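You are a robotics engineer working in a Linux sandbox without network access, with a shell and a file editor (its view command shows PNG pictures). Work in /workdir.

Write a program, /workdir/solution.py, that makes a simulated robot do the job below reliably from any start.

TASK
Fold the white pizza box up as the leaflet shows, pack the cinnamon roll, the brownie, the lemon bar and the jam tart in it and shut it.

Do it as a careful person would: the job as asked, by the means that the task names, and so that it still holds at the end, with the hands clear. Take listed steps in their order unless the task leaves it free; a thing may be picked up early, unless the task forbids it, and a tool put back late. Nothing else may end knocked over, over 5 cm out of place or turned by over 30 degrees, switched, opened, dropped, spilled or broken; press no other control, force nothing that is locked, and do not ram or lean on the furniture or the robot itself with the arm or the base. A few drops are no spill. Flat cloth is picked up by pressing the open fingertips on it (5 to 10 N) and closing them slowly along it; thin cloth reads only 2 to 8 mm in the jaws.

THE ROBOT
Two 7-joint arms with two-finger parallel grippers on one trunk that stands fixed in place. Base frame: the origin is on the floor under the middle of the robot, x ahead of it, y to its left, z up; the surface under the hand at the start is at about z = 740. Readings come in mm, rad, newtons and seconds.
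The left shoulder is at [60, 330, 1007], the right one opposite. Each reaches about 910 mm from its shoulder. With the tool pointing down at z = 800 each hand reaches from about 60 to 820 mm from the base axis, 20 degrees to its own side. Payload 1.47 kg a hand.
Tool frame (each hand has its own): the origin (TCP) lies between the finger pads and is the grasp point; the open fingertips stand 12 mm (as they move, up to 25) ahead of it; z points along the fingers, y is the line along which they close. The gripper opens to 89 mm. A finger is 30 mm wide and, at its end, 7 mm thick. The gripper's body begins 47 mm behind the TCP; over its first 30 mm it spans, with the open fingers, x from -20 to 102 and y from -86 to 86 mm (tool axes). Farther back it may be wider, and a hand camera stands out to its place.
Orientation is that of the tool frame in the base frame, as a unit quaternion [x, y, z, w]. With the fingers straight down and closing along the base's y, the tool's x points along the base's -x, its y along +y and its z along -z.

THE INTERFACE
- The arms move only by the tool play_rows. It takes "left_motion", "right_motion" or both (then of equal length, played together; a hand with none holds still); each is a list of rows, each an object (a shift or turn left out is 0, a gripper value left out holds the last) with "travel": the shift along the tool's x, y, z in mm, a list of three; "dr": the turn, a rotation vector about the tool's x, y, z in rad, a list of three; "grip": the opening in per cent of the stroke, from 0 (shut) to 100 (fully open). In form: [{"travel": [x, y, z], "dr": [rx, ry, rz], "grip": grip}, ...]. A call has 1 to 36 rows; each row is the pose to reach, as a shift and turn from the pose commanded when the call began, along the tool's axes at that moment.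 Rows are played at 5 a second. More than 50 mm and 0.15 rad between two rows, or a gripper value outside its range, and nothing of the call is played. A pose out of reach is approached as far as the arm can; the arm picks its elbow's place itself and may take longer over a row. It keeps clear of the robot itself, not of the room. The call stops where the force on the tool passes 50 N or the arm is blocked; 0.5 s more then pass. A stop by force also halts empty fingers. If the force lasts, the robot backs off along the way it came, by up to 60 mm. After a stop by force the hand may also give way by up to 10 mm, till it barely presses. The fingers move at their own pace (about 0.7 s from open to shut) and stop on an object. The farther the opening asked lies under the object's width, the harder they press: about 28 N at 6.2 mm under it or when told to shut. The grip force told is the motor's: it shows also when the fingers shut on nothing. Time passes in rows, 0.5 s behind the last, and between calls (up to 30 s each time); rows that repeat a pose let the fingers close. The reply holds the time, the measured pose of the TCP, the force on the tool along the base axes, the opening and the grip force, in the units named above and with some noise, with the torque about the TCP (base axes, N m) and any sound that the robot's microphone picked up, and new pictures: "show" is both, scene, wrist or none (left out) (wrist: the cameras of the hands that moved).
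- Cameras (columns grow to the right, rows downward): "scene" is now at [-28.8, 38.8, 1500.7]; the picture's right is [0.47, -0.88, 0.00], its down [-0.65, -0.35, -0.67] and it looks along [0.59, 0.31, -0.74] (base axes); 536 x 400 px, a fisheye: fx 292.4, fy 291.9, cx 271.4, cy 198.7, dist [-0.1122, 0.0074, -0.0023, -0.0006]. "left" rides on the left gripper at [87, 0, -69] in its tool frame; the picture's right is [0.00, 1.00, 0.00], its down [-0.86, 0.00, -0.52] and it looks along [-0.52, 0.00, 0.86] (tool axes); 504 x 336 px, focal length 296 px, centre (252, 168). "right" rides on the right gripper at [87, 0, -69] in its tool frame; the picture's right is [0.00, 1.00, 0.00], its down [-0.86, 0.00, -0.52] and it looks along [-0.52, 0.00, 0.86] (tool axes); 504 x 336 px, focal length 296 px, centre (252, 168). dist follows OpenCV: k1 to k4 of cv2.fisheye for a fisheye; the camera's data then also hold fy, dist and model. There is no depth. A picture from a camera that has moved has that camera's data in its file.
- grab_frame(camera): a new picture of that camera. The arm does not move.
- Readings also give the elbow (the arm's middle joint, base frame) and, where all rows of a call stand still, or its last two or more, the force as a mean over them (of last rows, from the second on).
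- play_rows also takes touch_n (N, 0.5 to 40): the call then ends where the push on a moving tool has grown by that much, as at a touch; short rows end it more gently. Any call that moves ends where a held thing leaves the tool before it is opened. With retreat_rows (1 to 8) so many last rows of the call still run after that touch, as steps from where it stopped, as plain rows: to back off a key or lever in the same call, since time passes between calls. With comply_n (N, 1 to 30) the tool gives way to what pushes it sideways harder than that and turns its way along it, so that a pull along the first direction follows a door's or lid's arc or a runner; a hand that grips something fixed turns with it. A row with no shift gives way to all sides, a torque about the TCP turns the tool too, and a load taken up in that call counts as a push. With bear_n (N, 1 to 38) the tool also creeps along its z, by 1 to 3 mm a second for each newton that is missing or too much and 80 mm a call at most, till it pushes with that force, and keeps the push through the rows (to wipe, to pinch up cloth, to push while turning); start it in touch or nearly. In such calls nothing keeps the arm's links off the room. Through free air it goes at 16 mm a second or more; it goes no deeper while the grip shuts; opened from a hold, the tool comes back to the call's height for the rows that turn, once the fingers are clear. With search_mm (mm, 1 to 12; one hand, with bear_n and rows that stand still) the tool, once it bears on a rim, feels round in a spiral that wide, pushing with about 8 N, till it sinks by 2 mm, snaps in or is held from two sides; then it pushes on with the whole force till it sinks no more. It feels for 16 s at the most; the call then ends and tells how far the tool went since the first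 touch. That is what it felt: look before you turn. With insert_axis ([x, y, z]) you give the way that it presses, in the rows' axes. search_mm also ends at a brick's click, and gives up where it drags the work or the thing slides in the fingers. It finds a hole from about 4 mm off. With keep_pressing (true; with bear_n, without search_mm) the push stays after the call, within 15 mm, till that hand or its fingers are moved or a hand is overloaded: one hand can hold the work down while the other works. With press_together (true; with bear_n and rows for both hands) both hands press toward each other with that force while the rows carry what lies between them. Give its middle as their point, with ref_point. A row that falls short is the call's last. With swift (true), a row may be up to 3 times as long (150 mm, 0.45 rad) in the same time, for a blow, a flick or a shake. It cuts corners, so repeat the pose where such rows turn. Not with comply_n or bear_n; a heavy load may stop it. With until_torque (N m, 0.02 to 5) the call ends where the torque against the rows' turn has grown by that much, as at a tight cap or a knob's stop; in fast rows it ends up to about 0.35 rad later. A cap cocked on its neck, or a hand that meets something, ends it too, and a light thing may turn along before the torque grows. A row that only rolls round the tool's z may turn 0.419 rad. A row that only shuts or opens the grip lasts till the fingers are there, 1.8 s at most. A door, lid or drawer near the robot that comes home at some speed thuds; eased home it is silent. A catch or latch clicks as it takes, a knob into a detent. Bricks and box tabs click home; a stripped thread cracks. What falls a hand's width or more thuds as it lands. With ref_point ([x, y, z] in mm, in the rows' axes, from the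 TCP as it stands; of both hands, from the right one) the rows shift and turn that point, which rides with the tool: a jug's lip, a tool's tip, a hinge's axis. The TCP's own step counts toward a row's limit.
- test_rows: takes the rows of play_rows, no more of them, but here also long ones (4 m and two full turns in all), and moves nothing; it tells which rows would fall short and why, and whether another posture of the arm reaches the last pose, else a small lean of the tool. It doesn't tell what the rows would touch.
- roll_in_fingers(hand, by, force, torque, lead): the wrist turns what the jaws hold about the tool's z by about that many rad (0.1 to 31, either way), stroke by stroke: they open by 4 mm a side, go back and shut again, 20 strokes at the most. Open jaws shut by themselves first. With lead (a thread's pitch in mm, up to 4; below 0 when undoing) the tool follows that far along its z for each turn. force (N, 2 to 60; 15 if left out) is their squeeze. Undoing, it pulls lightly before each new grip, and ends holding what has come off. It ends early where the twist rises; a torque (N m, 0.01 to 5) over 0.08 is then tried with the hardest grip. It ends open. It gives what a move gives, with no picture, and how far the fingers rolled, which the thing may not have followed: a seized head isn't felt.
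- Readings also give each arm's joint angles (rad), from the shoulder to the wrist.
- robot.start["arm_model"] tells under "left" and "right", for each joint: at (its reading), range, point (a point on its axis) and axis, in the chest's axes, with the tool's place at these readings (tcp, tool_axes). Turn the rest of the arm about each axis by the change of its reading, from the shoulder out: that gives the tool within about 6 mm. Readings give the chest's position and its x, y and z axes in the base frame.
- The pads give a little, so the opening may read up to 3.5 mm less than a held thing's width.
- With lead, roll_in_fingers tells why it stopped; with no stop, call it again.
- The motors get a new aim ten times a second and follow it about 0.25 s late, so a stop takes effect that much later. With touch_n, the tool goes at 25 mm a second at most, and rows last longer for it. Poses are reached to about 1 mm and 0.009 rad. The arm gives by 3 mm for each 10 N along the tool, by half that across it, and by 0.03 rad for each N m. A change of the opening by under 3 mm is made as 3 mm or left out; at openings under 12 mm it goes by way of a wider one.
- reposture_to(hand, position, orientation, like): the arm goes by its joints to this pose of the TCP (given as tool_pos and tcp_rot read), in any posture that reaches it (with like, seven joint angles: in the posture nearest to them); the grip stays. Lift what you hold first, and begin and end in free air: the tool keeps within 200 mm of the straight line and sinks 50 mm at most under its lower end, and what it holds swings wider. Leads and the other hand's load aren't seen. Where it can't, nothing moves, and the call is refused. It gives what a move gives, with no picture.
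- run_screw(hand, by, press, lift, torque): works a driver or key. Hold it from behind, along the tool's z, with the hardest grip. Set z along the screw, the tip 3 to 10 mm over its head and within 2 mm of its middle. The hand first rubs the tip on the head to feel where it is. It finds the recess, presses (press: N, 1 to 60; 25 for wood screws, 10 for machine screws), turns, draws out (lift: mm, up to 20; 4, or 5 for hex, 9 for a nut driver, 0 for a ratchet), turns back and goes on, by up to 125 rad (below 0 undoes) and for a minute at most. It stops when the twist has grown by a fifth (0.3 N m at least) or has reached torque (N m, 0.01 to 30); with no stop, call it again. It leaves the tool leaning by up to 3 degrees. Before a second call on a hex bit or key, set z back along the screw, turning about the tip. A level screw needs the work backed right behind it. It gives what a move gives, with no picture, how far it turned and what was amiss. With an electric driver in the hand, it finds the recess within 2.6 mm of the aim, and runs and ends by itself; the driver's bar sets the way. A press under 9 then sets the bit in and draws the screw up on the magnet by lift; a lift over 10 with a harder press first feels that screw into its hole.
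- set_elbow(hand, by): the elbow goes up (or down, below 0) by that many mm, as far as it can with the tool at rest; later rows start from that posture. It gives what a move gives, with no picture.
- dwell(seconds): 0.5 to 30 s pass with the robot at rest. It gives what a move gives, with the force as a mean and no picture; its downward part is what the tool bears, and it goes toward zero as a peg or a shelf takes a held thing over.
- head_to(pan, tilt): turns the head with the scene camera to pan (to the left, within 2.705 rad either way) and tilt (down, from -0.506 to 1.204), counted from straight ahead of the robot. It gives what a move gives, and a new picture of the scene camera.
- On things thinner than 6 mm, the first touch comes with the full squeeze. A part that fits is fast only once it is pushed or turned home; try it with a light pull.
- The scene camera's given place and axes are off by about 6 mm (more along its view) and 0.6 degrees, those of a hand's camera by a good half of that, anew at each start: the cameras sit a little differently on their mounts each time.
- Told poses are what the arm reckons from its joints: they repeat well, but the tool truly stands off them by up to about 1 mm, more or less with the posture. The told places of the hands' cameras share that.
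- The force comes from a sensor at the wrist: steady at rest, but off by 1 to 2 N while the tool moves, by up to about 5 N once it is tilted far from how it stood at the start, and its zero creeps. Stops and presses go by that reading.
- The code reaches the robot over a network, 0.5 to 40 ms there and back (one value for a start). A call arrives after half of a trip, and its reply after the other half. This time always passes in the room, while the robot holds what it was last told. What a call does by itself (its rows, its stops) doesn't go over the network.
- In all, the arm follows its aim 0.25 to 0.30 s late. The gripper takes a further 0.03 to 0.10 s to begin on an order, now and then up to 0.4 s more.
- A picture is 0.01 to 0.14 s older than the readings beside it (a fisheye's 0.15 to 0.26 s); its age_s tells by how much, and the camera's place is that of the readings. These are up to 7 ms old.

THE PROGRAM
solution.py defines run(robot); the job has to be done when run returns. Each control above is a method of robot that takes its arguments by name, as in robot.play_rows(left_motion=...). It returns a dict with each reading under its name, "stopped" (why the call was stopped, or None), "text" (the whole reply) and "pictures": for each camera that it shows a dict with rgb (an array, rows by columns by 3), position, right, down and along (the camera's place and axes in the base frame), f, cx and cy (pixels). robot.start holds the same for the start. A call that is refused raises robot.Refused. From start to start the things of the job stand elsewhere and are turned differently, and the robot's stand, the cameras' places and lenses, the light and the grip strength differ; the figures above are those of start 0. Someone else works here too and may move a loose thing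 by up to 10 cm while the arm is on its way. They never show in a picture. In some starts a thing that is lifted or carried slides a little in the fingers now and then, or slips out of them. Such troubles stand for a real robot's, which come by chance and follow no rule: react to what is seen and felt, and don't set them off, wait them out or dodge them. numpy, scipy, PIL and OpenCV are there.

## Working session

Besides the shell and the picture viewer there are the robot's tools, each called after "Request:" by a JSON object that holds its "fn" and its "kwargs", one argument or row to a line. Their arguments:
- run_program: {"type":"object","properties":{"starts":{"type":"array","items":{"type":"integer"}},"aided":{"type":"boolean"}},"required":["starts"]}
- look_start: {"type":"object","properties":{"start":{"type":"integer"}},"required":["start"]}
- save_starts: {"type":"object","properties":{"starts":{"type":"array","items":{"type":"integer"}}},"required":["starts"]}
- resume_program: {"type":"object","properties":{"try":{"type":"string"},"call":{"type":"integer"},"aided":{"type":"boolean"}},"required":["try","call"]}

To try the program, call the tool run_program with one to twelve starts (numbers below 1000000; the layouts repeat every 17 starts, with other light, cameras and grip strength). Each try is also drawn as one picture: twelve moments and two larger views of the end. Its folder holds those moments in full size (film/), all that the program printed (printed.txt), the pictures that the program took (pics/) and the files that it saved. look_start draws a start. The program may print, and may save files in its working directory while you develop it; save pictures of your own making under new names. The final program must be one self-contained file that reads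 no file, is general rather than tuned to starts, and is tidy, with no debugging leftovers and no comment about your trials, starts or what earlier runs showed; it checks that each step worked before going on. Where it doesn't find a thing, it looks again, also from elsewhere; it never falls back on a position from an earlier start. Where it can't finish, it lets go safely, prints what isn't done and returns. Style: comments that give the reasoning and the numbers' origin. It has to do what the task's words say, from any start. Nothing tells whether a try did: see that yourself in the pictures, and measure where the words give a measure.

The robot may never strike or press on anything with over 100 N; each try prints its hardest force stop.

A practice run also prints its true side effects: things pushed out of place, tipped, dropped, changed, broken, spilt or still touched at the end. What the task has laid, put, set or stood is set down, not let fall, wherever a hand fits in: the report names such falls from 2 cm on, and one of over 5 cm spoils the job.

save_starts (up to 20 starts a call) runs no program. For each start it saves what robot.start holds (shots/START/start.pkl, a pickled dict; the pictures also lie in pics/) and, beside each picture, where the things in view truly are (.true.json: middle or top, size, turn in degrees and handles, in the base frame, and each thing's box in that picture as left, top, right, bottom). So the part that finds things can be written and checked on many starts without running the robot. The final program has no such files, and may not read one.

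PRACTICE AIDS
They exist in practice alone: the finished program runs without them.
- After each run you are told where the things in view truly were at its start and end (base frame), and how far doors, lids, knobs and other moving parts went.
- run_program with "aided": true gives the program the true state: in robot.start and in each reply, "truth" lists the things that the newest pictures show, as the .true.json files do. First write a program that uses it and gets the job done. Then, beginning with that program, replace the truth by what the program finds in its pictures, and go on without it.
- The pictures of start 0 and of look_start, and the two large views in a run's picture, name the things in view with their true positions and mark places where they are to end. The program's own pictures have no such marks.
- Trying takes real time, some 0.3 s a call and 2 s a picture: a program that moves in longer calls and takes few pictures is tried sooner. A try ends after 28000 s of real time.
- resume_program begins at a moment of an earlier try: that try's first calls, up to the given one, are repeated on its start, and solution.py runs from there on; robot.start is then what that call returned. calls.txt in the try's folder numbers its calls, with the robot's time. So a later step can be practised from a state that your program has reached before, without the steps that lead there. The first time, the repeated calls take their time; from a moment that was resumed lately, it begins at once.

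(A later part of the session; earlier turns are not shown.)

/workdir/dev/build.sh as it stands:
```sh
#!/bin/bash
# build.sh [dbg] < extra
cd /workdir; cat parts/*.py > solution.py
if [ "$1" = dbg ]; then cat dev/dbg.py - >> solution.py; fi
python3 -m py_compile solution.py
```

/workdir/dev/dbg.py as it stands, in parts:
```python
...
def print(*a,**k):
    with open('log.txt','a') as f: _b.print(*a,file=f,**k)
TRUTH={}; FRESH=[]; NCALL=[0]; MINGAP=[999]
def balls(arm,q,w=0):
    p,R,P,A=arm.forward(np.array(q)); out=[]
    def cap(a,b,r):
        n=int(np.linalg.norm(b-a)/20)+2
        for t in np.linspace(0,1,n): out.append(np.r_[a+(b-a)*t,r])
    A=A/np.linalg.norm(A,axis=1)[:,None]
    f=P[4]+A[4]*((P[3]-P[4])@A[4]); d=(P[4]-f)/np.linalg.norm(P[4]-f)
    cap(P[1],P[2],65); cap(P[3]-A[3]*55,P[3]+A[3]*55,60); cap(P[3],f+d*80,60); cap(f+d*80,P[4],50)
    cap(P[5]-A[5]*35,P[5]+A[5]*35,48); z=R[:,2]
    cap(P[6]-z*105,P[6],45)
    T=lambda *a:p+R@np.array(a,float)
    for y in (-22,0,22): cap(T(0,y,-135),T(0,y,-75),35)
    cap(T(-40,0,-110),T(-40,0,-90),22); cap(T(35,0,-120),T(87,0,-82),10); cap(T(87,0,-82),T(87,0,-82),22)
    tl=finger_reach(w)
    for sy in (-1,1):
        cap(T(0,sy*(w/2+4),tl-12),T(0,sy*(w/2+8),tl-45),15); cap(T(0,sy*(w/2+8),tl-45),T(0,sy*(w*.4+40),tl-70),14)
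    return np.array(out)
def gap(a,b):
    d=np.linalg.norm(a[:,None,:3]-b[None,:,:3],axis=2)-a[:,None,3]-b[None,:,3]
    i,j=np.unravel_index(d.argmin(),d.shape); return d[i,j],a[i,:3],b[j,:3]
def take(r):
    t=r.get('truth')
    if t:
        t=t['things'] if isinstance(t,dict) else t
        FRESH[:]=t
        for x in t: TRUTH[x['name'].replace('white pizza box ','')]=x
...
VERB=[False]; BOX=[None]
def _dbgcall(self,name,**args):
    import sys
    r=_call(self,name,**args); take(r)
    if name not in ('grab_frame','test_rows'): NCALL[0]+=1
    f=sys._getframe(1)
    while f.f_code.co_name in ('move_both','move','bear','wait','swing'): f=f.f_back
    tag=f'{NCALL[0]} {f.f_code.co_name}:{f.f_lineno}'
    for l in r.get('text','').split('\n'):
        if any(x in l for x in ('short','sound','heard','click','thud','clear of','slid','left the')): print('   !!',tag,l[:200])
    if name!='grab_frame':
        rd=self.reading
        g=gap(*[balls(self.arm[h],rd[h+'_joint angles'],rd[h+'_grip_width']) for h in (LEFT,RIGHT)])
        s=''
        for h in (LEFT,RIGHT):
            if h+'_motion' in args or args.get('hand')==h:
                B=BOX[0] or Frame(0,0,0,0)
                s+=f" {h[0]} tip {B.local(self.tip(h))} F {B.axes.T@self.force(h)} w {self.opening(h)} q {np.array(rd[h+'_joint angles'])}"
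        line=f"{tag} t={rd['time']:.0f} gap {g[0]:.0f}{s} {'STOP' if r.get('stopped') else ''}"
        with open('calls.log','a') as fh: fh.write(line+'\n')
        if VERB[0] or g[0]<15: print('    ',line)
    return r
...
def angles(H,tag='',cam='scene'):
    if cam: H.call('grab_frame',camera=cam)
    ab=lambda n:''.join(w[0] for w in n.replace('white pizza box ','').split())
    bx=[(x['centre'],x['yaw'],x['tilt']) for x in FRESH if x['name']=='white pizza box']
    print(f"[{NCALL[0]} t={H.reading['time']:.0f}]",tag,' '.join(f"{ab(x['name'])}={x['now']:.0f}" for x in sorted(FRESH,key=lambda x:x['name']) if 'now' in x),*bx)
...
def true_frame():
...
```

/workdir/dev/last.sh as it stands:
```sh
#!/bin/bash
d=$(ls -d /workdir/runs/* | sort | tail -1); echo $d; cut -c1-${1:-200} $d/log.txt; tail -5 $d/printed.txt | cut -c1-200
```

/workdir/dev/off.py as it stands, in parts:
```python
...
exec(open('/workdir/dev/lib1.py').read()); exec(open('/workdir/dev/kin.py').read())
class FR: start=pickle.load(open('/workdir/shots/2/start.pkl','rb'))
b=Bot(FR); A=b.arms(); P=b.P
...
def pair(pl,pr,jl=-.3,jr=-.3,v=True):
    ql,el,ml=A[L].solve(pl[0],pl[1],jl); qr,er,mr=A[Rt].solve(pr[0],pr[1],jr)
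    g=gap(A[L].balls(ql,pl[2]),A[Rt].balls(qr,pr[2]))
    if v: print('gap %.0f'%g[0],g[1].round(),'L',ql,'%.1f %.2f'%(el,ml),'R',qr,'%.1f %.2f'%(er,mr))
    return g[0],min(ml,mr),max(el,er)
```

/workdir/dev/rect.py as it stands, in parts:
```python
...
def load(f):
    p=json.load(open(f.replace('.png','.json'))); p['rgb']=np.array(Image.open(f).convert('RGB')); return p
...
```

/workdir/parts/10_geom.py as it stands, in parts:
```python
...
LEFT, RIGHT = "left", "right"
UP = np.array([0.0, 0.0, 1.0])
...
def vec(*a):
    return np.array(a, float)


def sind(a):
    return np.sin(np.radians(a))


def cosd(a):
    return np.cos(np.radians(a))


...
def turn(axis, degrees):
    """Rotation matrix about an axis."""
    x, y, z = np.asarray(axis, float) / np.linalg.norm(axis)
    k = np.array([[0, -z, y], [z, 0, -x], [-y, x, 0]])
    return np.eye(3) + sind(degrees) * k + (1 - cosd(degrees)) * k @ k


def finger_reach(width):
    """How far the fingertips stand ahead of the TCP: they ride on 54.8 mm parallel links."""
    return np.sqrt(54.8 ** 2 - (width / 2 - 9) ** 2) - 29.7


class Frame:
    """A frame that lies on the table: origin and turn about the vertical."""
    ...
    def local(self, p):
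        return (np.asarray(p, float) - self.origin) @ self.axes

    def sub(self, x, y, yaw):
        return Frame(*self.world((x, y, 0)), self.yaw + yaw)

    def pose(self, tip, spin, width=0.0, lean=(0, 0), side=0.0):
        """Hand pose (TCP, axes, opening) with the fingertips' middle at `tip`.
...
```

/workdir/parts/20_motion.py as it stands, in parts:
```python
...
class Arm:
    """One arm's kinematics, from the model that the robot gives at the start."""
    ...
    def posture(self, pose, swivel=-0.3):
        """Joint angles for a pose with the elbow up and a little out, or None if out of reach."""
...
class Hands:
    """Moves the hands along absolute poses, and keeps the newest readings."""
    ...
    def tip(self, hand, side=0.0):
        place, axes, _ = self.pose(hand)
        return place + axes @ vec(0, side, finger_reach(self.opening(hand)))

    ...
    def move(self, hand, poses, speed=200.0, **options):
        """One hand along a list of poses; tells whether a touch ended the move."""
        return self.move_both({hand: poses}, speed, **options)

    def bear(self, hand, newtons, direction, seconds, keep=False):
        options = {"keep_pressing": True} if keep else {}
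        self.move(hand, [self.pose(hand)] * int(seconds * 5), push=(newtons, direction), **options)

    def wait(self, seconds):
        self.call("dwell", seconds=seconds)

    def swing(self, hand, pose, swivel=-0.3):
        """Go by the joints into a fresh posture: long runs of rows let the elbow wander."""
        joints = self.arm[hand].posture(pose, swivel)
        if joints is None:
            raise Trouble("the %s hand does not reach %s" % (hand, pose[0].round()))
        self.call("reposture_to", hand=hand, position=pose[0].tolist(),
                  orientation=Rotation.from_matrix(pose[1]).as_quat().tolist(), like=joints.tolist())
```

```bash
cd /workdir; cat > dev/sim.py <<'E'
# offline geometry checks
import pickle,glob
for _f in ('10_geom','20_motion'): exec(open(f'/workdir/parts/{_f}.py').read())
_s=open('/workdir/dev/dbg.py').read(); exec(_s[_s.index('def balls'):_s.index('def take')])
np.set_printoptions(precision=1, suppress=True, linewidth=170)
ST=pickle.load(open('/workdir/shots/2/start.pkl','rb'))
ARM={h:Arm(ST,h) for h in (LEFT,RIGHT)}
def pairgap(pl,pr,sl=-.3,sr=-.3,v=True):
    ql=ARM[LEFT].posture(pl,sl); qr=ARM[RIGHT].posture(pr,sr)
    if ql is None or qr is None:
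        if v: print('unreachable',ql,qr)
        return -99
    g=gap(balls(ARM[LEFT],ql,pl[2]),balls(ARM[RIGHT],qr,pr[2]))
    if v: print('gap %.0f'%g[0],g[1].round(),'L',ql,'R',qr)
    return g[0]
def boxpts(lo,hi,s=4):
    g=np.stack(np.meshgrid(*[np.linspace(a,b,max(2,int(abs(b-a)/s)+1)) for a,b in zip(lo,hi)]),-1).reshape(-1,3)
    return g[(np.isclose(g,lo)|np.isclose(g,hi)).any(1)]
def grip_points(pose):
    p,R,w=pose; t=finger_reach(w); out={}
    for n,sy in (('f+',1),('f-',-1)):
        f=np.vstack([boxpts((-15,w/2,t-6),(15,w/2+6,t),3),boxpts((-15,w/2,t-40),(15,w/2+13,t-6),3)])
        out[n]=f*(1,sy,1)
        k=np.vstack([boxpts((-15,w/2+5,t-60),(15,w/2+30,t-42)),boxpts((-15,30,t-70),(15,50+w*.4,t-57))])
        out['k'+n[1]]=k*(1,sy,1)
    out['body']=np.vstack([boxpts((-30,-53,-140),(30,53,-47),6),boxpts((-55,-15,-125),(-30,15,-80),6)])
    out['cam']=np.vstack([boxpts((72,-22,-100),(105,22,-55),6),boxpts((30,-15,-125),(90,15,-100),6)])
    return {n:p+a@R.T for n,a in out.items()}
def panels(B,**a):
    """name -> (origin, axes, lo, hi) boxes; angles in degrees"""
    g=lambda n:a.get(n,0); out={}
    def hinge(par,pt,axis,ang):
        R0,t0=par; S=turn(axis,ang); pt=vec(*pt,1.3); return R0@S, R0@(pt-S@pt)+t0
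    root=(B.axes,B.origin)
    def add(n,T,u,v): out[n]=(T[1],T[0],vec(min(u),min(v),0),vec(max(u),max(v),2.6))
    add('base',root,(-81.4,81.4),(-86.6,86.6))
    for s,n in ((-1,'l'),(1,'r')):
        T=hinge(root,(s*81.4,0),(0,-s,0),g(n+'s')); add(n+'s',T,(s*81.4,s*129),(-83.3,83.3))
        add(n+'fe',hinge(T,(0,-83.3),(-1,0,0),g(n+'fe')),(s*84,s*127),(-83.3,-141.5))
        add(n+'be',hinge(T,(0,83.3),(1,0,0),g(n+'be')),(s*84,s*127),(83.3,137))
    T=hinge(root,(0,-86.6),(-1,0,0),g('fw')); add('fw',T,(-83,83),(-86.6,-133.6))
    T=hinge(T,(0,-133.6),(-1,0,0),g('wt')); add('wt',T,(-80,80),(-133.6,-140.5))
    T=hinge(T,(0,-140.5),(-1,0,0),g('iw')); add('iw',T,(-78,78),(-140.5,-186))
    T=hinge(root,(0,86.6),(1,0,0),g('bw')); add('bw',T,(-82,82),(86.6,133.3))
    T=hinge(T,(0,133.3),(1,0,0),g('l')); add('l',T,(-77,77),(133.3,297))
    add('lf',hinge(T,(0,297),(1,0,0),g('lf')),(-70,70),(297,336))
    for s,n in ((-1,'l'),(1,'r')): add(n+'lw',hinge(T,(s*76.5,0),(0,-s,0),g(n+'lw')),(s*76.5,s*116),(155,285))
    return out
def clearance(pose,P,lim=12,v=True,skip=('base',)):
    res=[]
    for gn,pts in grip_points(pose).items():
        z=pts[:,2].min()-740
        if z<lim and gn[0]!='f': res.append((z,gn,'table'))
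        for n,(o,R,lo,hi) in P.items():
            if n in skip: continue
            q=(pts-o)@R; d=np.linalg.norm(np.maximum(np.maximum(lo-q,q-hi),0),axis=1).min()
            if d<lim: res.append((d,gn,n))
    res.sort()
    if v: print('   ',' '.join(f'{g}/{n}={d:.0f}' for d,g,n in res))
    return res
E
cat > /tmp/a.py <<'E'
exec(open('/workdir/dev/sim.py').read())
import itertools
for B in (Frame(430,140,740,0),Frame(460,220,740,0)):
  for su,folder in ((-1,RIGHT),(1,LEFT)):
    cr=B.sub(su*81.4,0,90-90*su)
    print('side',su)
    best=[]
    for fs in (-90,90):
      def pad(x,z,lean): return cr.pose((x,0,z),fs,36,(lean,0),18*np.sign(-sind(fs)))
      F=[pad(47,0,6),pad(0,36,15),pad(-23,28,15)]
      for hs in (0,45,90,135,180,225,270,315):
        for lean in ((20,0),(15,15),(10,20),(25,10)):
          h=B.pose((-su*35,-su*10,2.6),hs,0,(-su*lean[0],-su*lean[1]))
          g=min(pairgap(*((h,f) if folder==RIGHT else (f,h)),v=False) for f in F)
          c=clearance(h,panels(B,**{('ls' if su>0 else 'rs'):78}),30,False,skip=('base',))
          best.append((round(g),fs,hs,lean,[(round(x[0]),)+x[1:] for x in c[:1]]))
    best.sort(reverse=True)
    for b in best[:10]: print(b)
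E
time python3 /tmp/a.py
```

```text
side -1
(29, 90, 225, (25, 10), [(0, 'k+', 'rs')])
(29, -90, 225, (25, 10), [(0, 'k+', 'rs')])
(26, 90, 180, (25, 10), [(0, 'body', 'rs')])
(26, -90, 180, (25, 10), [(0, 'body', 'rs')])
(23, 90, 315, (25, 10), [(0, 'k+', 'rs')])
(23, 90, 135, (25, 10), [(0, 'k-', 'rs')])
(23, -90, 315, (25, 10), [(0, 'k+', 'rs')])
(23, -90, 135, (25, 10), [(0, 'k-', 'rs')])
(21, 90, 270, (25, 10), [(0, 'k+', 'rs')])
(21, 90, 90, (25, 10), [(0, 'k-', 'rs')])
side 1
(29, 90, 45, (25, 10), [(0, 'k+', 'ls')])
(29, -90, 45, (25, 10), [(0, 'k+', 'ls')])
(26, 90, 0, (25, 10), [(0, 'body', 'ls')])
(26, -90, 0, (25, 10), [(0, 'body', 'ls')])
(23, 90, 315, (25, 10), [(0, 'k-', 'ls')])
(23, 90, 135, (25, 10), [(0, 'k+', 'ls')])
(23, -90, 315, (25, 10), [(0, 'k-', 'ls')])
(23, -90, 135, (25, 10), [(0, 'k+', 'ls')])
(22, 90, 270, (25, 10), [(0, 'k-', 'ls')])
(22, 90, 90, (25, 10), [(0, 'k+', 'ls')])
side -1
(29, 90, 225, (25, 10), [(0, 'k+', 'rs')])
(29, -90, 225, (25, 10), [(0, 'k+', 'rs')])
(26, 90, 180, (25, 10), [(0, 'body', 'rs')])
(26, -90, 180, (25, 10), [(0, 'body', 'rs')])
(23, 90, 315, (25, 10), [(0, 'k+', 'rs')])
(23, 90, 135, (25, 10), [(0, 'k-', 'rs')])
(23, -90, 315, (25, 10), [(0, 'k+', 'rs')])
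(23, -90, 135, (25, 10), [(0, 'k-', 'rs')])
(22, 90, 270, (25, 10), [(0, 'k+', 'rs')])
(22, 90, 90, (25, 10), [(0, 'k-', 'rs')])
side 1
(29, 90, 45, (25, 10), [(0, 'k+', 'ls')])
(29, -90, 45, (25, 10), [(0, 'k+', 'ls')])
(26, 90, 0, (25, 10), [(0, 'body', 'ls')])
(26, -90, 0, (25, 10), [(0, 'body', 'ls')])
(23, 90, 315, (25, 10), [(0, 'k-', 'ls')])
(23, 90, 135, (25, 10), [(0, 'k+', 'ls')])
(23, -90, 315, (25, 10), [(0, 'k-', 'ls')])
(23, -90, 135, (25, 10), [(0, 'k+', 'ls')])
(21, 90, 270, (25, 10), [(0, 'k-', 'ls')])
(21, 90, 90, (25, 10), [(0, 'k+', 'ls')])
real	0m4.687s
user	0m4.654s
sys	0m0.108s
```

```bash
cd /workdir; cat > /tmp/a.py <<'E'
exec(open('/workdir/dev/sim.py').read())
import itertools
for B in (Frame(440,160,740,0),):
  for su,folder in ((-1,RIGHT),(1,LEFT)):
    cr=B.sub(su*81.4,0,90-90*su)
    print('side',su)
    best=[]
    for fs in (-90,90):
      def pad(x,z,lean): return cr.pose((x,15,z),fs,36,(lean,0),18*np.sign(-sind(fs)))
      F=[pad(47,0,6),pad(0,36,15),pad(-23,28,15)]
      for hs in (0,45,90,135,180,225,270,315):
        for lean in ((10,0),(15,0),(10,10),(10,20),(0,25),(10,30),(20,20)):
          h=B.pose((-su*30,-su*15,2.6),hs,0,(-su*lean[0],-su*lean[1]))
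          g=[round(pairgap(*((h,f) if folder==RIGHT else (f,h)),v=False)) for f in F]
          c=clearance(h,panels(B,**{('ls' if su>0 else 'rs'):78}),30,False,skip=('base',))
          best.append((min(g),g,fs,hs,lean,[(round(x[0]),)+x[1:] for x in c[:1]]))
    best.sort(reverse=True)
    for b in [b for b in best if b[-1][0][0]>8][:10]: print(b)
E
time python3 /tmp/a.py
```

```text
side -1
(34, [79, 52, 34], 90, 180, (10, 30), [(17, 'body', 'rbe')])
(34, [79, 52, 34], -90, 180, (10, 30), [(17, 'body', 'rbe')])
(23, [49, 41, 23], -90, 0, (10, 30), [(17, 'body', 'rbe')])
(21, [64, 42, 21], 90, 180, (10, 20), [(19, 'body', 'rbe')])
(21, [64, 42, 21], -90, 180, (10, 20), [(19, 'body', 'rbe')])
(21, [44, 35, 21], -90, 270, (0, 25), [(10, 'body', 'rs')])
(20, [44, 35, 20], 90, 270, (0, 25), [(10, 'body', 'rs')])
(16, [44, 33, 16], 90, 180, (0, 25), [(20, 'cam', 'rs')])
(16, [44, 33, 16], -90, 180, (0, 25), [(20, 'cam', 'rs')])
(14, [44, 27, 14], 90, 315, (0, 25), [(12, 'body', 'rs')])
side 1
(34, [79, 52, 34], 90, 0, (10, 30), [(17, 'body', 'lfe')])
(34, [79, 52, 34], -90, 0, (10, 30), [(17, 'body', 'lfe')])
(23, [49, 41, 23], -90, 180, (10, 30), [(17, 'body', 'lfe')])
(21, [73, 42, 21], 90, 0, (10, 20), [(19, 'body', 'lfe')])
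(21, [73, 42, 21], -90, 0, (10, 20), [(19, 'body', 'lfe')])
(20, [53, 37, 20], 90, 90, (0, 25), [(10, 'body', 'ls')])
(20, [53, 37, 20], -90, 90, (0, 25), [(10, 'body', 'ls')])
(16, [58, 33, 16], 90, 0, (0, 25), [(20, 'cam', 'ls')])
(16, [58, 33, 16], -90, 0, (0, 25), [(20, 'cam', 'ls')])
(14, [46, 27, 14], 90, 315, (0, 25), [(12, 'body', 'ls')])
real	0m3.425s
user	0m3.605s
sys	0m0.024s
```

```bash
cd /workdir; python3 - <<'E'
import json,glob
for s in range(17):
    for f in glob.glob(f'shots/{s}/pics/*.true.json'):
        for x in json.load(open(f))['things']:
            if x['name']=='leaflet': print(s,f[-20:],x)
E
cat dev/tops.py; cat dev/tab.py; ls pics | head -30
```

```text
0 /000_scene.true.json {'name': 'leaflet', 'centre': [748.0, 79.0, 873.0], 'size': [420.0, 193.0, 265.0], 'yaw': -87.0, 'tilt': 0, 'foot_top_z': [740.0, 1005.0], 'box': [298, 115, 422, 239]}
0 /000_right.true.json {'name': 'leaflet', 'centre': [748.0, 79.0, 873.0], 'size': [420.0, 193.0, 265.0], 'yaw': -87.0, 'tilt': 0, 'foot_top_z': [740.0, 1005.0], 'box': [196, 207, 504, 336]}
0 s/000_left.true.json {'name': 'leaflet', 'centre': [748.0, 79.0, 873.0], 'size': [420.0, 193.0, 265.0], 'yaw': -87.0, 'tilt': 0, 'foot_top_z': [740.0, 1005.0], 'box': [7, 209, 291, 336]}
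1 /000_scene.true.json {'name': 'leaflet', 'centre': [727.0, 359.0, 873.0], 'size': [420.0, 193.0, 265.0], 'yaw': -98.0, 'tilt': 0, 'foot_top_z': [740.0, 1005.0], 'box': [56, 26, 185, 138]}
1 /000_right.true.json {'name': 'leaflet', 'centre': [727.0, 359.0, 873.0], 'size': [420.0, 193.0, 265.0], 'yaw': -98.0, 'tilt': 0, 'foot_top_z': [740.0, 1005.0], 'box': [430, 205, 504, 334]}
1 s/000_left.true.json {'name': 'leaflet', 'centre': [727.0, 359.0, 873.0], 'size': [420.0, 193.0, 265.0], 'yaw': -98.0, 'tilt': 0, 'foot_top_z': [740.0, 1005.0], 'box': [0, 128, 475, 336]}
import sys; sys.path.insert(0,'dev')
from rect import *
import pickle
S=0.27
x,y=np.meshgrid(np.arange(950,50,-1/S),np.arange(900,-560,-1/S),indexing='ij')
X=np.stack([x,y,x*0+740],-1)
outs=[]
for s in range(17):
    p=pickle.load(open(f'shots/{s}/start.pkl','rb'))['pictures']['scene']
    u,v=proj(p,X); im=cv2.remap(p['rgb'],(u-.5).astype('f4'),(v-.5).astype('f4'),cv2.INTER_LINEAR)
    for t in range(200,950,200): cv2.line(im,(0,int((950-t)*S)),(999,int((950-t)*S)),(0,255,255),1)
    for t in range(-400,900,200): cv2.line(im,(int((900-t)*S),0),(int((900-t)*S),999),(0,255,255) if t else (255,0,0),1)
    cv2.putText(im,str(s),(5,20),0,.7,(255,0,0),2)
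    outs.append(im)
outs+= [outs[0]*0]*3
Image.fromarray(np.vstack([np.hstack(outs[i:i+4]) for i in range(0,20,4)])).save('dev/a.png')
import json,glob,pickle,numpy as np
from PIL import Image
for s in range(17):
    T={}
    for c in ['scene','left','right']:
        for t in json.load(open(f'shots/{s}/pics/000_{c}.true.json'))['things']:
            T[t['name']]=t
    print('---',s)
    for n,t in T.items():
        if 'moves' in t: continue
        print('   ',n,t.get('centre',t.get('top')),t['size'],t['yaw'])
ims=[pickle.load(open(f'shots/{s}/start.pkl','rb'))['pictures']['scene']['rgb'] for s in range(17)]
for k,(a,b) in enumerate([(0,9),(9,17)]):
    W=Image.new('RGB',(536*3,400*3))
    for i,im in enumerate(ims[a:b]): W.paste(Image.fromarray(im),(536*(i%3),400*(i//3)))
    W.save(f'dev/m{k}.png')
```

```bash
cd /workdir; python3 dev/tops.py; echo ok
```

```text
ok
```

View /workdir/dev/a.png

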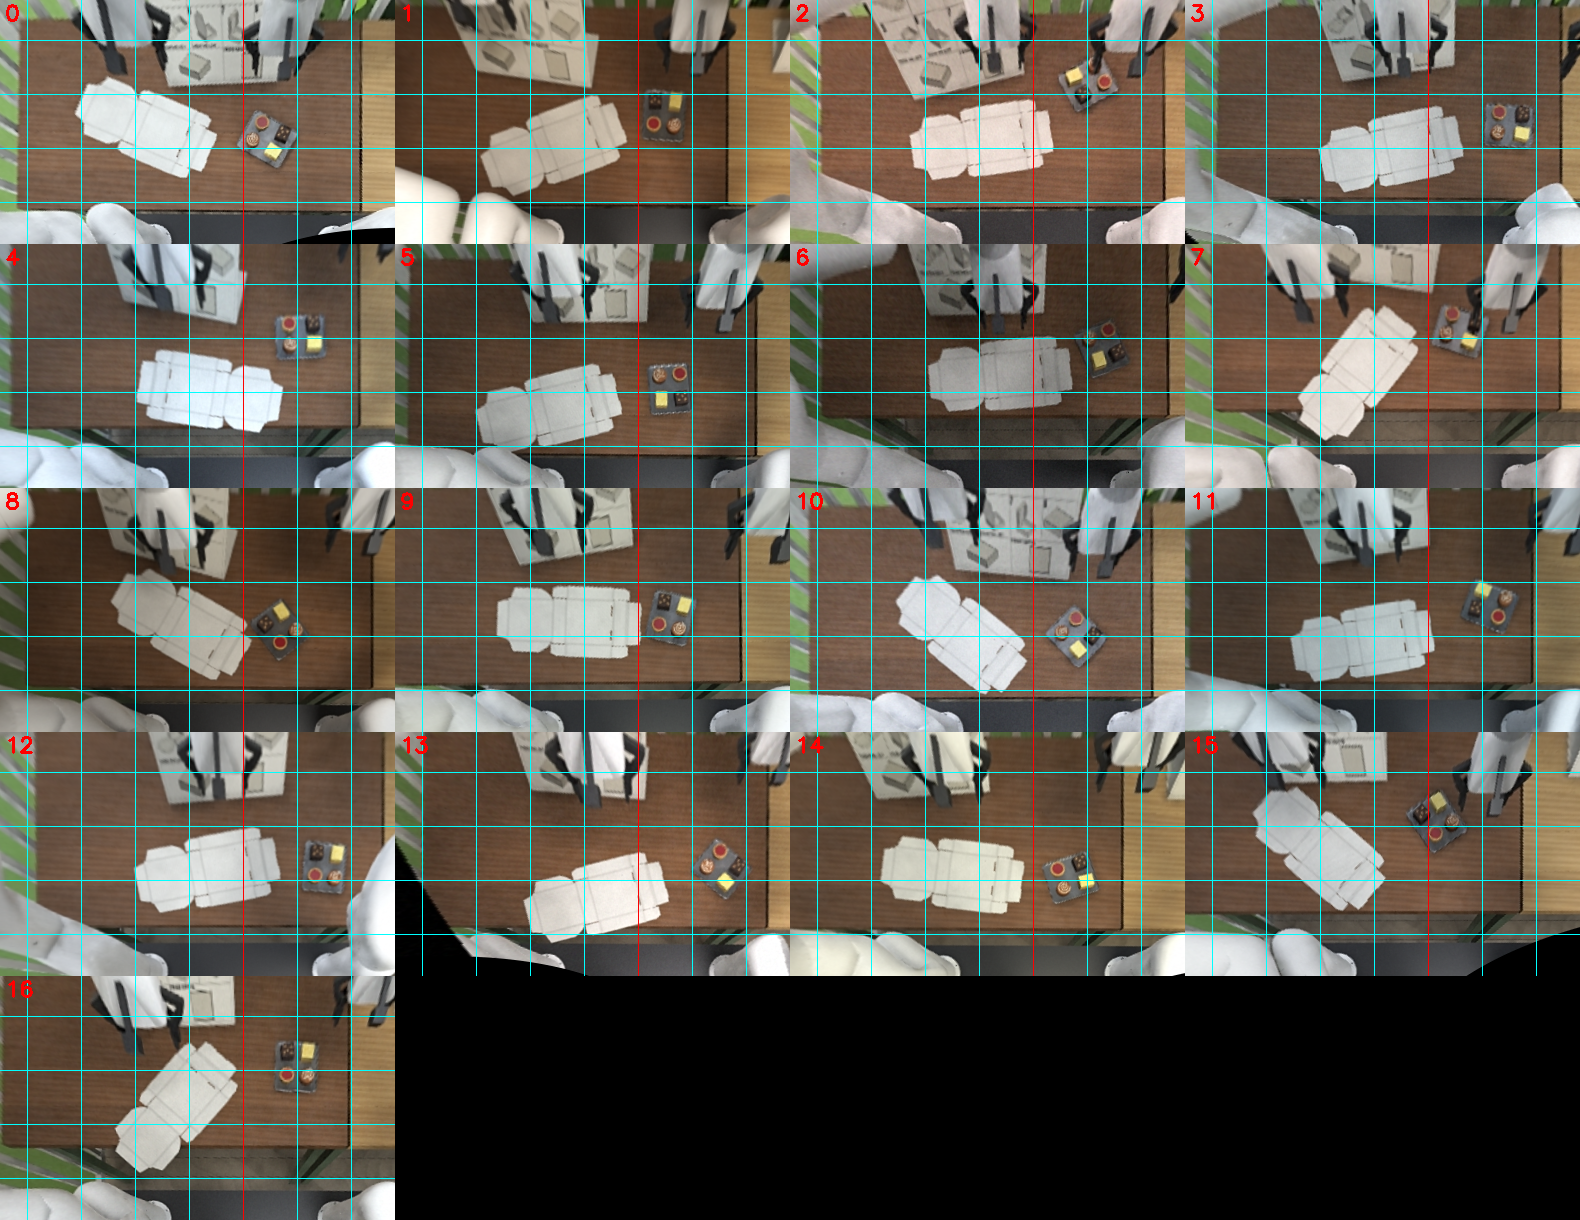

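```bash
cd /workdir; cat > parts/50_fold.py <<'E'


class Job:
    def __init__(self, robot):
        self.hands = Hands(robot)
        self.box = None

    def hold(self, hand, at, spin, lean, newtons=25):
        H = self.hands
        pose = lambda z: self.box.pose((*at, z), spin, 0, lean)
        H.move(hand, [pose(75), pose(8)])
        H.bear(hand, newtons, -UP, 1.4, keep=True)

    def lift_edge(self, hand, crease, length, spin, push=9.0, lean=20):
        """crease: frame on the crease, x pointing out along the flap"""
        H = self.hands
        out = crease.axes[:, 0]
        side = 18 * np.sign(-sind(spin))
        pad = lambda x, z, lean, y=0, roll=0: crease.pose((x, y, z), spin, 36, (lean, roll), side)
        H.move(hand, [pad(length + 8, 25, 6), pad(length + 7, 2, 6)], 150)
        H.move(hand, [pad(length + 7, 1, 6)] * 3 + [pad(length + 2, 1, 6)], 15, push=(2, -UP))
        H.bear(hand, push, -out - 0.15 * UP, 0.8)
        x, _, z = crease.local(H.tip(hand, side))
        H.move(hand, [pad(x + length * (cosd(a) - 1), z + length * sind(a), 6 + (lean - 6) * min(a / 12, 1))
                      for a in (4, 8, 12, 18, 24, 30)], 25, push=(push, -out))
        angles(H,'lifted')
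        return pad

    def fold_flap(self, hand, crease, length, spin, over, seconds=6):
        H = self.hands
        pad = self.lift_edge(hand, crease, length, spin)
        r = length * 0.76
        at = lambda a, r: pad(r * cosd(a) + 1.3 * sind(a), 1.3 + r * sind(a) - 1.3 * cosd(a), 20)
        way = [at(45, r + 5)] + [at(a, r) for a in np.linspace(65, over, 5)]
        H.move(hand, way, 40)
        H.wait(seconds)
        angles(H,'held')
        H.move(hand, [at(90, r), pad(10, length + 12, 15), pad(20, length + 50, 6)], 100)
E
dev/build.sh dbg <<'E'
def run(robot):
    take(robot.start); J=Job(robot); H=J.hands
    def loc():
        angles(H); J.box=BOX[0]=true_frame() or J.box; return J.box
    B=J.box=BOX[0]=Frame(433,136,740,2)
    VERB[0]=True
    cr=B.sub(-81.4,0,180).sub(0,10,0)
    H.swing(RIGHT,cr.pose((55,60,120),-90,36,(6,0)))
    H.swing(LEFT,B.pose((35,15,90),180,0,(10,30))); J.hold(LEFT,(35,15),180,(10,30))
    J.fold_flap(RIGHT,cr,47.5,-90,131); 
    H.move(LEFT,[H.pose(LEFT,(0,0,90))]); B=loc()
    cr=B.sub(81.4,0,0).sub(0,10,0)
    H.swing(LEFT,cr.pose((55,60,120),270,36,(6,0)))
    H.swing(RIGHT,B.pose((-30,-15,100),0,0,(-10,-30))); J.hold(RIGHT,(-30,-15),0,(-10,-30))
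    J.fold_flap(LEFT,cr,47.5,270,131); 
    H.move(RIGHT,[H.pose(RIGHT,(0,0,90))]); B=loc()
E
```

```text
(no output)
```

Request:
{"fn": "resume_program", "kwargs": {
  "try": "runs/014_start2",
  "call": 7,
  "aided": true
}}

```text
start 2: the program crashed; ended at 50 s after 16 calls; force stops 0; side effects: none; picture: runs/015_start2/film.png
truly, at the start (base frame, mm): white pizza box middle [435.0, 121.0, 741.0], turned 8.0 degrees; cinnamon roll middle [687.0, -223.0, 758.0], turned -152.0 degrees; white pizza box inside top [434.0, 122.0, 743.0], turned 8.0 degrees; brownie middle [582.0, -182.0, 755.0], turned -147.0 degrees; lemon bar middle [646.0, -148.0, 755.0], turned -156.0 degrees; jam tart middle [623.0, -257.0, 754.0], turned -152.0 degrees; white pizza box front wall middle [450.0, 12.0, 741.0], turned to -0.0 degrees (shut 90.0, open 0.0); white pizza box right side middle [539.0, 135.0, 741.0], turned to 0.0 degrees (shut 90.0, open 0.0); white pizza box wall top middle [453.0, -15.0, 741.0], turned to -0.0 degrees (shut 90.0, open 0.0); white pizza box right front ear middle [554.0, 24.0, 741.0], turned to -0.0 degrees (shut 90.0, open 0.0); white pizza box left side middle [330.0, 106.0, 741.0], turned to 0.0 degrees (shut 90.0, open 0.0); white pizza box inner wall middle [457.0, -41.0, 741.0], turned to 0.0 degrees (shut 90.0, open 0.0); white pizza box left front ear middle [346.0, -5.0, 741.0], turned to -0.0 degrees (shut 90.0, open 0.0); white pizza box back wall middle [420.0, 230.0, 741.0], turned to -0.0 degrees (shut 90.0, open 0.0); white pizza box right back ear middle [524.0, 244.0, 741.0], turned to 0.0 degrees (shut 90.0, open 0.0); white pizza box left back ear middle [316.0, 215.0, 741.0], turned to 0.0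 degrees (shut 90.0, open 0.0)
truly, at the end (base frame, mm): white pizza box middle [439.0, 136.0, 742.0], turned 3.0 degrees; cinnamon roll middle [687.0, -223.0, 758.0], turned -152.0 degrees; white pizza box inside top [438.0, 138.0, 743.0], turned 3.0 degrees; brownie middle [582.0, -182.0, 755.0], turned -147.0 degrees; lemon bar middle [646.0, -148.0, 755.0], turned -156.0 degrees; jam tart middle [623.0, -257.0, 754.0], turned -152.0 degrees; white pizza box left side middle [334.0, 130.0, 742.0], turned to 0.0 degrees (shut 90.0, open 0.0); white pizza box right back ear middle [537.0, 252.0, 742.0], turned to 0.1 degrees (shut 90.0, open 0.0); leaflet middle [720.0, 259.0, 873.0], turned -77.0 degrees; white pizza box left front ear middle [340.0, 18.0, 742.0], turned to 0.0 degrees (shut 90.0, open 0.0); white pizza box right side middle [544.0, 142.0, 742.0], turned to 0.0 degrees (shut 90.0, open 0.0); white pizza box left back ear middle [327.0, 240.0, 742.0], turned to 0.0 degrees (shut 90.0, open 0.0); white pizza box front wall middle [445.0, 26.0, 742.0], turned to 0.0 degrees (shut 90.0, open 0.0); white pizza box back wall middle [432.0, 246.0, 742.0], turned to 0.0 degrees (shut 90.0, open 0.0); white pizza box wall top middle [446.0, -1.0, 742.0], turned to 0.0 degrees (shut 90.0, open 0.0); white pizza box right lid wing middle [521.0, 360.0, 742.0], turned to 0.0 degrees (shut 90.0, open 0.0)
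truly, parts that move: white pizza box front wall turns from 90 (shut) to 0 (open) degrees: -0 at the start, -0 to -0 on the way, 0 at the end; white pizza box right side turns from 90 (shut) to 0 (open) degrees: 0 at the start, 0 to 0 on the way, 0 at the end; white pizza box wall top turns from 90 (shut) to 0 (open) degrees: -0 at the start, -0 to -0 on the way, 0 at the end; white pizza box right front ear turns from 90 (shut) to 0 (open) degrees: -0 at the start, -0 to -0 on the way, 0 at the end; white pizza box left side turns from 90 (shut) to 0 (open) degrees: 0 at the start, 0 to 0 on the way, 0 at the end; white pizza box inner wall turns from 90 (shut) to 0 (open) degrees: 0 at the start, 0 to 0 on the way, -0 at the end; white pizza box left front ear turns from 90 (shut) to 0 (open) degrees: -0 at the start, -0 to -0 on the way, 0 at the end; white pizza box back wall turns from 90 (shut) to 0 (open) degrees: -0 at the start, -0 to -0 on the way, 0 at the end
Traceback (most recent call last):
  File "solution.py", line 315, in run
    H.swing(RIGHT,B.pose((-30,-15,100),0,0,(-10,-30))); J.hold(RIGHT,(-30,-15),0,(-10,-30))
    ~~~~~~~^^^^^^^^^^^^^^^^^^^^^^^^^^^^^^^^^^^^^^^^^^^
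  File "solution.py", line 190, in swing
    raise Trouble("the %s hand does not reach %s" % (hand, pose[0].round()))
<run_path>.Trouble: the right hand does not reach [406. 108. 861.]
```

```bash
cd /workdir; dev/last.sh 170
```

```text
/workdir/runs/015_start2
     1 run:309 t=22 gap 98 r tip [-136.6  -69.9  120.1] F [-0.1  0.  -0.2] w 0.0 q [ 1.3  0.  -0.3  2.3 -0.1  0.8  2.7] 
     2 run:310 t=24 gap 140 l tip [35.  15.3 90. ] F [-0.1  0.5 -0.2] w 0.0 q [ 0.5  0.2 -0.3  2.3  0.7  1.  -0.3] 
     3 hold:203 t=25 gap 113 l tip [34.8 14.6  7.9] F [-0.1  0.9  1.4] w 0.0 q [ 0.4  0.4 -0.2  2.2  0.9  0.9 -0.5] 
     4 hold:204 t=27 gap 111 l tip [35.7 14.4  5.6] F [-8.8  3.5 23.9] w 0.0 q [ 0.4  0.4 -0.2  2.2  0.9  0.8 -0.5] 
     5 lift_edge:212 t=28 gap 90 r tip [-118.3  -10.2    3.6] F [0.  0.1 0. ] w 35.5 q [ 1.3  0.5 -0.2  2.1  0.   0.5  2.6] 
     6 lift_edge:213 t=30 gap 84 r tip [-112.8   -9.8    4. ] F [-1.2  0.1  2.6] w 36.0 q [ 1.3  0.5 -0.2  2.1  0.   0.6  2.6] 
     7 lift_edge:214 t=31 gap 79 r tip [-107.4   -9.6    3.7] F [-5.1 -1.3  5.5] w 36.8 q [ 1.3  0.5 -0.2  2.1  0.   0.6  2.6] 
     8 lift_edge:216 t=33 gap 85 r tip [-93.1 -10.4  30.7] F [ 0.   0.  -0.1] w 35.5 q [ 1.6  0.4 -0.5  2.2 -0.3  0.5  2.9] 
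[8 t=33] lifted bw=0 fw=0 lbe=0 lfe=0 ls=0 l=-0 rbe=0 rfe=0 rs=0 wt=0 ([441.0, 136.0, 741.0], 3.0, 0)
     9 fold_flap:227 t=36 gap 45 r tip [-42.4 -10.1  35.4] F [-0.1  0.2  0.1] w 35.5 q [ 1.4  0.5 -0.4  2.1 -0.2  0.5  2.8] 
     10 fold_flap:228 t=43 gap 46 
[10 t=43] held bw=0 fw=0 iw=-0 lbe=0 lfe=0 ls=0 rbe=0 rfe=0 rs=0 wt=0 ([441.0, 136.0, 741.0], 3.0, 0)
     11 fold_flap:230 t=45 gap 54 r tip [-83.1  -9.6  99.8] F [ 0.3 -0.3  0. ] w 35.5 q [ 1.3  0.3 -0.3  2.   0.   0.8  2.6] 
     12 run:312 t=46 gap 56 l tip [36.2 13.7 82.3] F [ 0.1 -0.   0.2] w 0.0 q [ 0.4  0.2 -0.3  2.2  0.8  1.  -0.3] 
[12 t=46]  bw=0 fw=0 iw=-0 lbe=0 lfe=0 ls=0 rbe=0 rfe=0 rs=0 wt=0 ([439.0, 136.0, 742.0], 3.0, 0)
     13 run:314 t=50 gap 80 l tip [136.6  70.  120.5] F [ 0.   0.2 -0.2] w 0.0 q [ 0.5  0.4 -0.3  1.8  0.2  1.1  1.7] 
    H.swing(RIGHT,B.pose((-30,-15,100),0,0,(-10,-30))); J.hold(RIGHT,(-30,-15),0,(-10,-30))
    ~~~~~~~^^^^^^^^^^^^^^^^^^^^^^^^^^^^^^^^^^^^^^^^^^^
  File "solution.py", line 190, in swing
    raise Trouble("the %s hand does not reach %s" % (hand, pose[0].round()))
<run_path>.Trouble: the right hand does not reach [406. 108. 861.]
```

```bash
cd /workdir; sed -i "s/if h+'_motion' in args or args.get('hand')==h:/if h+'_motion' in args or args.get('hand')==h or np.linalg.norm(self.force(h))>2:/; s/ q {np.array(rd\[h+'_joint angles'\])}\"/\"+(f\" q {np.array(rd[h+'_joint angles'])}\" if name=='reposture_to' else '')/" dev/dbg.py
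dev/build.sh dbg <<'E'
def run(robot):
    take(robot.start); J=Job(robot); H=J.hands
    B=J.box=BOX[0]=Frame(433,136,740,2)
    VERB[0]=True
    H.asked={LEFT:0,RIGHT:36}
    crease=B.sub(-81.4,0,180).sub(0,10,0); hand=RIGHT; length=47.5; out=crease.axes[:,0]
    pad = lambda x, z, lean, y=0, roll=0: crease.pose((x, y, z), -90, 36, (lean, roll), 18)
    angles(H)
    H.move(hand, [pad(length + 8, 25, 6), pad(length + 7, 2, 6)], 150)
    H.move(hand, [pad(length + 7, 1, 6)] * 3 + [pad(length + 2, 1, 6)], 15, push=(2, -UP))
    angles(H,'','right')
    for k in range(4):
        H.bear(hand, 9, -out - 0.15 * UP, 0.6); angles(H,'','right')
E
```

```text
(no output)
```

Request:
{"fn": "resume_program", "kwargs": {
  "try": "runs/015_start2",
  "call": 11,
  "aided": true
}}

```text
start 2: the program ran to its end; ended at 35 s after 12 calls; force stops 0; side effects: bakebox is still touched; bakebox left side is still touched; picture: runs/016_start2/film.png
truly, at the start (base frame, mm): white pizza box middle [435.0, 121.0, 741.0], turned 8.0 degrees; cinnamon roll middle [687.0, -223.0, 758.0], turned -152.0 degrees; white pizza box inside top [434.0, 122.0, 743.0], turned 8.0 degrees; brownie middle [582.0, -182.0, 755.0], turned -147.0 degrees; lemon bar middle [646.0, -148.0, 755.0], turned -156.0 degrees; jam tart middle [623.0, -257.0, 754.0], turned -152.0 degrees; white pizza box front wall middle [450.0, 12.0, 741.0], turned to -0.0 degrees (shut 90.0, open 0.0); white pizza box right side middle [539.0, 135.0, 741.0], turned to 0.0 degrees (shut 90.0, open 0.0); white pizza box wall top middle [453.0, -15.0, 741.0], turned to -0.0 degrees (shut 90.0, open 0.0); white pizza box right front ear middle [554.0, 24.0, 741.0], turned to -0.0 degrees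 (shut 90.0, open 0.0); white pizza box left side middle [330.0, 106.0, 741.0], turned to 0.0 degrees (shut 90.0, open 0.0); white pizza box inner wall middle [457.0, -41.0, 741.0], turned to 0.0 degrees (shut 90.0, open 0.0); white pizza box left front ear middle [346.0, -5.0, 741.0], turned to -0.0 degrees (shut 90.0, open 0.0); white pizza box back wall middle [420.0, 230.0, 741.0], turned to -0.0 degrees (shut 90.0, open 0.0); white pizza box right back ear middle [524.0, 244.0, 741.0], turned to 0.0 degrees (shut 90.0, open 0.0); white pizza box left back ear middle [316.0, 215.0, 741.0], turned to 0.0 degrees (shut 90.0, open 0.0)
truly, at the end (base frame, mm): white pizza box middle [436.0, 136.0, 741.0], turned 2.0 degrees; white pizza box inside top [436.0, 138.0, 743.0], turned 2.0 degrees; white pizza box left side middle [331.0, 132.0, 741.0], turned to -0.0 degrees (shut 90.0, open 0.0); white pizza box right side middle [541.0, 140.0, 742.0], turned to 0.0 degrees (shut 90.0, open 0.0); white pizza box back wall middle [431.0, 246.0, 741.0], turned to 0.0 degrees (shut 90.0, open 0.0); white pizza box left front ear middle [336.0, 20.0, 742.0], turned to 0.0 degrees (shut 90.0, open 0.0); white pizza box left back ear middle [327.0, 242.0, 742.0], turned to 0.0 degrees (shut 90.0, open 0.0); white pizza box front wall middle [440.0, 26.0, 742.0], turned to 0.0 degrees (shut 90.0, open 0.0); white pizza box inner wall middle [443.0, -27.0, 742.0], turned to -0.0 degrees (shut 90.0, open 0.0); white pizza box lid middle [427.0, 351.0, 742.0], turned to -0.0 degrees (shut 90.0, open 0.0); white pizza box right lid wing middle [522.0, 358.0, 742.0], turned to 0.0 degrees (shut 90.0, open 0.0); white pizza box left lid wing middle [332.0, 351.0, 742.0], turned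 to 0.0 degrees (shut 90.0, open 0.0); leaflet middle [720.0, 259.0, 873.0], turned -77.0 degrees; white pizza box lid flap middle [423.0, 452.0, 742.0], turned to -0.0 degrees (shut 90.0, open 0.0)
truly, parts that move: white pizza box front wall turns from 90 (shut) to 0 (open) degrees: -0 at the start, -0 to -0 on the way, 0 at the end; white pizza box right side turns from 90 (shut) to 0 (open) degrees: 0 at the start, 0 to 0 on the way, 0 at the end; white pizza box wall top turns from 90 (shut) to 0 (open) degrees: -0 at the start, -0 to -0 on the way, 0 at the end; white pizza box right front ear turns from 90 (shut) to 0 (open) degrees: -0 at the start, -0 to -0 on the way, -0 at the end; white pizza box left side turns from 90 (shut) to 0 (open) degrees: 0 at the start, 0 to 0 on the way, -0 at the end; white pizza box inner wall turns from 90 (shut) to 0 (open) degrees: 0 at the start, 0 to 0 on the way, -0 at the end; white pizza box left front ear turns from 90 (shut) to 0 (open) degrees: -0 at the start, -0 to -0 on the way, 0 at the end; white pizza box back wall turns from 90 (shut) to 0 (open) degrees: -0 at the start, -0 to -0 on the way, 0 at the end
```

```bash
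cd /workdir; dev/last.sh 170; cat runs/015_start2/calls.txt
```

```text
/workdir/runs/016_start2
[0 t=27]  bw=0 fw=0 iw=-0 lbe=0 lfe=0 llw=0 ls=0 l=-0 lf=-0 rlw=0 rs=0 wt=0 ([435.0, 136.0, 741.0], 2.0, 0)
     1 run:310 t=28 gap 88 l tip [35.8 14.3  5.5] F [-8.7  3.2 23.7] w 0.0 r tip [-117.6   -9.8    3.9] F [-0.1 -0.1  0.1] w 36.0 
     2 run:311 t=30 gap 86 l tip [36.  14.3  5.5] F [-8.2  3.2 23.4] w 0.0 r tip [-114.   -10.     3.9] F [-1.2  0.1  2.1] w 36.0 
[2 t=30]  bw=0 fw=0 iw=-0 lbe=0 lfe=0 llw=0 ls=0 l=-0 lf=-0 rlw=0 ([435.0, 136.0, 741.0], 2.0, 0)
     3 run:314 t=31 gap 82 l tip [36.1 14.2  5.6] F [-8.7  2.2 25.2] w 0.0 r tip [-109.   -10.6    3.9] F [-2.8  0.2  4.8] w 36.4 
[3 t=31]  bw=0 fw=0 iw=-0 lbe=0 lfe=0 llw=0 ls=0 l=-0 lf=-0 rlw=0 ([435.0, 136.0, 741.0], 2.0, 0)
     4 run:314 t=32 gap 79 l tip [36.6 14.1  5.7] F [-7.7  2.2 24.3] w 0.0 r tip [-107.1  -10.1    4. ] F [-6.9 -3.1  8.2] w 37.2 
[4 t=32]  bw=0 fw=0 iw=-0 lbe=0 lfe=0 llw=0 ls=-0 l=-0 lf=-0 rlw=0 ([435.0, 136.0, 741.0], 2.0, 0)
     5 run:314 t=34 gap 79 l tip [36.9 14.1  5.7] F [-7.   2.3 24.5] w 0.0 r tip [-106.7  -10.     3.9] F [-7.8 -2.   8. ] w 37.6 
[5 t=34]  bw=0 fw=0 iw=-0 lbe=0 lfe=0 llw=0 ls=-0 l=-0 lf=-0 rlw=0 ([436.0, 136.0, 741.0], 2.0, 0)
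     6 run:314 t=35 gap 79 l tip [37.2 14.   5.7] F [-6.6  2.2 24. ] w 0.0 r tip [-106.6  -10.     3.9] F [-7.5 -1.6  7.9] w 37.2 
[6 t=35]  bw=0 fw=0 iw=-0 lbe=0 lfe=0 llw=0 ls=-0 l=-0 lf=-0 rlw=0 ([436.0, 136.0, 741.0], 2.0, 0)
1 2.6 s play_rows
2 7.9 s reposture_to
3 13.2 s reposture_to
4 14.7 s play_rows
5 16.3 s play_rows
6 17.8 s play_rows
7 19.0 s play_rows
8 22.0 s reposture_to
9 23.7 s reposture_to
10 24.8 s play_rows
11 26.8 s play_rows
12 28.4 s play_rows
13 29.9 s play_rows
14 31.3 s play_rows
15 33.3 s play_rows
16 33.3 s grab_frame
17 36.1 s play_rows
18 42.6 s dwell
19 42.6 s grab_frame
20 45.2 s play_rows
21 46.4 s play_rows
22 46.4 s grab_frame
23 49.5 s reposture_to
```

```bash
cd /workdir; python3 - <<'E'
import re
s=open('parts/50_fold.py').read()
a=s.index('    def hold'); b=s.index('    def lift_edge')
s=s[:a]+'''    def hold(self, hand, at, spin, lean, brace, newtons=25):
        H = self.hands
        pose = lambda z: self.box.pose((*at, z), spin, 0, lean)
        H.move(hand, [pose(75), pose(8)])
        inward = (H.arm[hand].points[0] - H.tip(hand)) * (1, 1, 0)
        shift = 0.22 * newtons * (inward / np.linalg.norm(inward) + self.box.axes @ vec(*brace, 0))
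        H.move(hand, [H.pose(hand, shift * min(k / 5, 1)) for k in range(9)], push=(newtons, -UP), keep_pressing=True)

'''+s[b:]
s=s.replace("-out - 0.15 * UP","-out - 0.08 * UP")
open('parts/50_fold.py','w').write(s)
E
cat > /tmp/a.py <<'E'
exec(open('/workdir/dev/sim.py').read())
B=Frame(439,136,740,3)
for sp in (0,-45,-90,-135,-180):
  for sw in (-.3,0,.3): print(sp,sw,ARM[RIGHT].posture(B.pose((-30,-15,100),sp,0,(-10,-30)),sw))
print(ARM[RIGHT].limits)
E
python3 /tmp/a.py
```

```text
0 -0.3 None
0 0 [ 0.4  0.3  0.5  2.3  0.6  0.2 -2.9]
0 0.3 [ 0.1  0.3  0.8  2.3  0.2  0.1 -2.6]
-45 -0.3 [ 1.2  0.2 -0.3  2.2  1.   0.3 -2.4]
-45 0 [ 0.9  0.2  0.   2.2  0.9  0.2 -2.4]
-45 0.3 [ 0.6  0.2  0.3  2.3  0.8  0.2 -2.2]
-90 -0.3 [ 1.2  0.2 -0.3  2.2  1.   0.3 -1.6]
-90 0 [ 0.9  0.2  0.   2.2  0.9  0.2 -1.6]
-90 0.3 [ 0.6  0.2  0.3  2.3  0.8  0.2 -1.5]
-135 -0.3 [ 1.2  0.2 -0.3  2.2  1.   0.3 -0.9]
-135 0 [ 0.9  0.2  0.   2.2  0.9  0.2 -0.8]
-135 0.3 [ 0.6  0.2  0.3  2.3  0.8  0.2 -0.7]
-180 -0.3 [ 1.2  0.2 -0.3  2.2  1.   0.3 -0.1]
-180 0 [0.9 0.2 0.  2.2 0.9 0.2 0. ]
-180 0.3 [0.6 0.2 0.3 2.3 0.8 0.2 0.1]
[[-3.1  3.1]
 [-2.   2.1]
 [-3.1  3.1]
 [-0.1  3.2]
 [-3.1  3.1]
 [-1.7  3.1]
 [-3.1  3.1]]
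```

```bash
cd /workdir; cat > /tmp/a.py <<'E'
exec(open('/workdir/dev/sim.py').read())
Bs=(Frame(440,130,740,0),Frame(440,250,740,0))
for su,folder,holder in ((-1,RIGHT,LEFT),(1,LEFT,RIGHT)):
    print('side',su)
    best=[]
    for hs in range(0,360,30):
      for lean in ((10,10),(10,20),(0,25),(10,30),(20,20),(20,10),(15,20)):
        for sw in (-.3,-.7):
          G=[];Q=[]
          for B in Bs:
            cr=B.sub(su*81.4,0,90-90*su)
            def pad(x,z,lean,r=0): return cr.pose((x,15,z),-90,36,(lean,r),18)
            F=[pad(47,0,6),pad(0,36,20,5),pad(-23,28,25,10)]
            h=B.pose((-su*35,-su*15,2.6),hs,0,(-su*lean[0],-su*lean[1]))
            q=ARM[holder].posture(h,sw)
            if q is None or abs(q[5])<.35 or abs(q[6])>2.85: G=None;break
            G+=[round(pairgap(*((h,f,sw,-.3) if folder==RIGHT else (f,h,-.3,sw)),v=False)) for f in F]; Q.append(q[3:])
          if not G: continue
          c=clearance(h,panels(B,**{('ls' if su>0 else 'rs'):78*(su>0)}),30,False,skip=('base',))
          best.append((min(G),G,hs,lean,sw,str(Q[0]),[(round(x[0]),)+x[1:] for x in c[:1]]))
    best.sort(reverse=True)
    for b in [b for b in best if b[-1][0][0]>8][:8]: print(b)
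E
time python3 /tmp/a.py
```

```text
side -1Traceback (most recent call last):
  File "/tmp/a.py", line 22, in <module>
    for b in [b for b in best if b[-1][0][0]>8][:8]: print(b)
                                 ~~~~~^^^
IndexError: list index out of range

real	0m7.208s
user	0m7.348s
sys	0m0.043s
```

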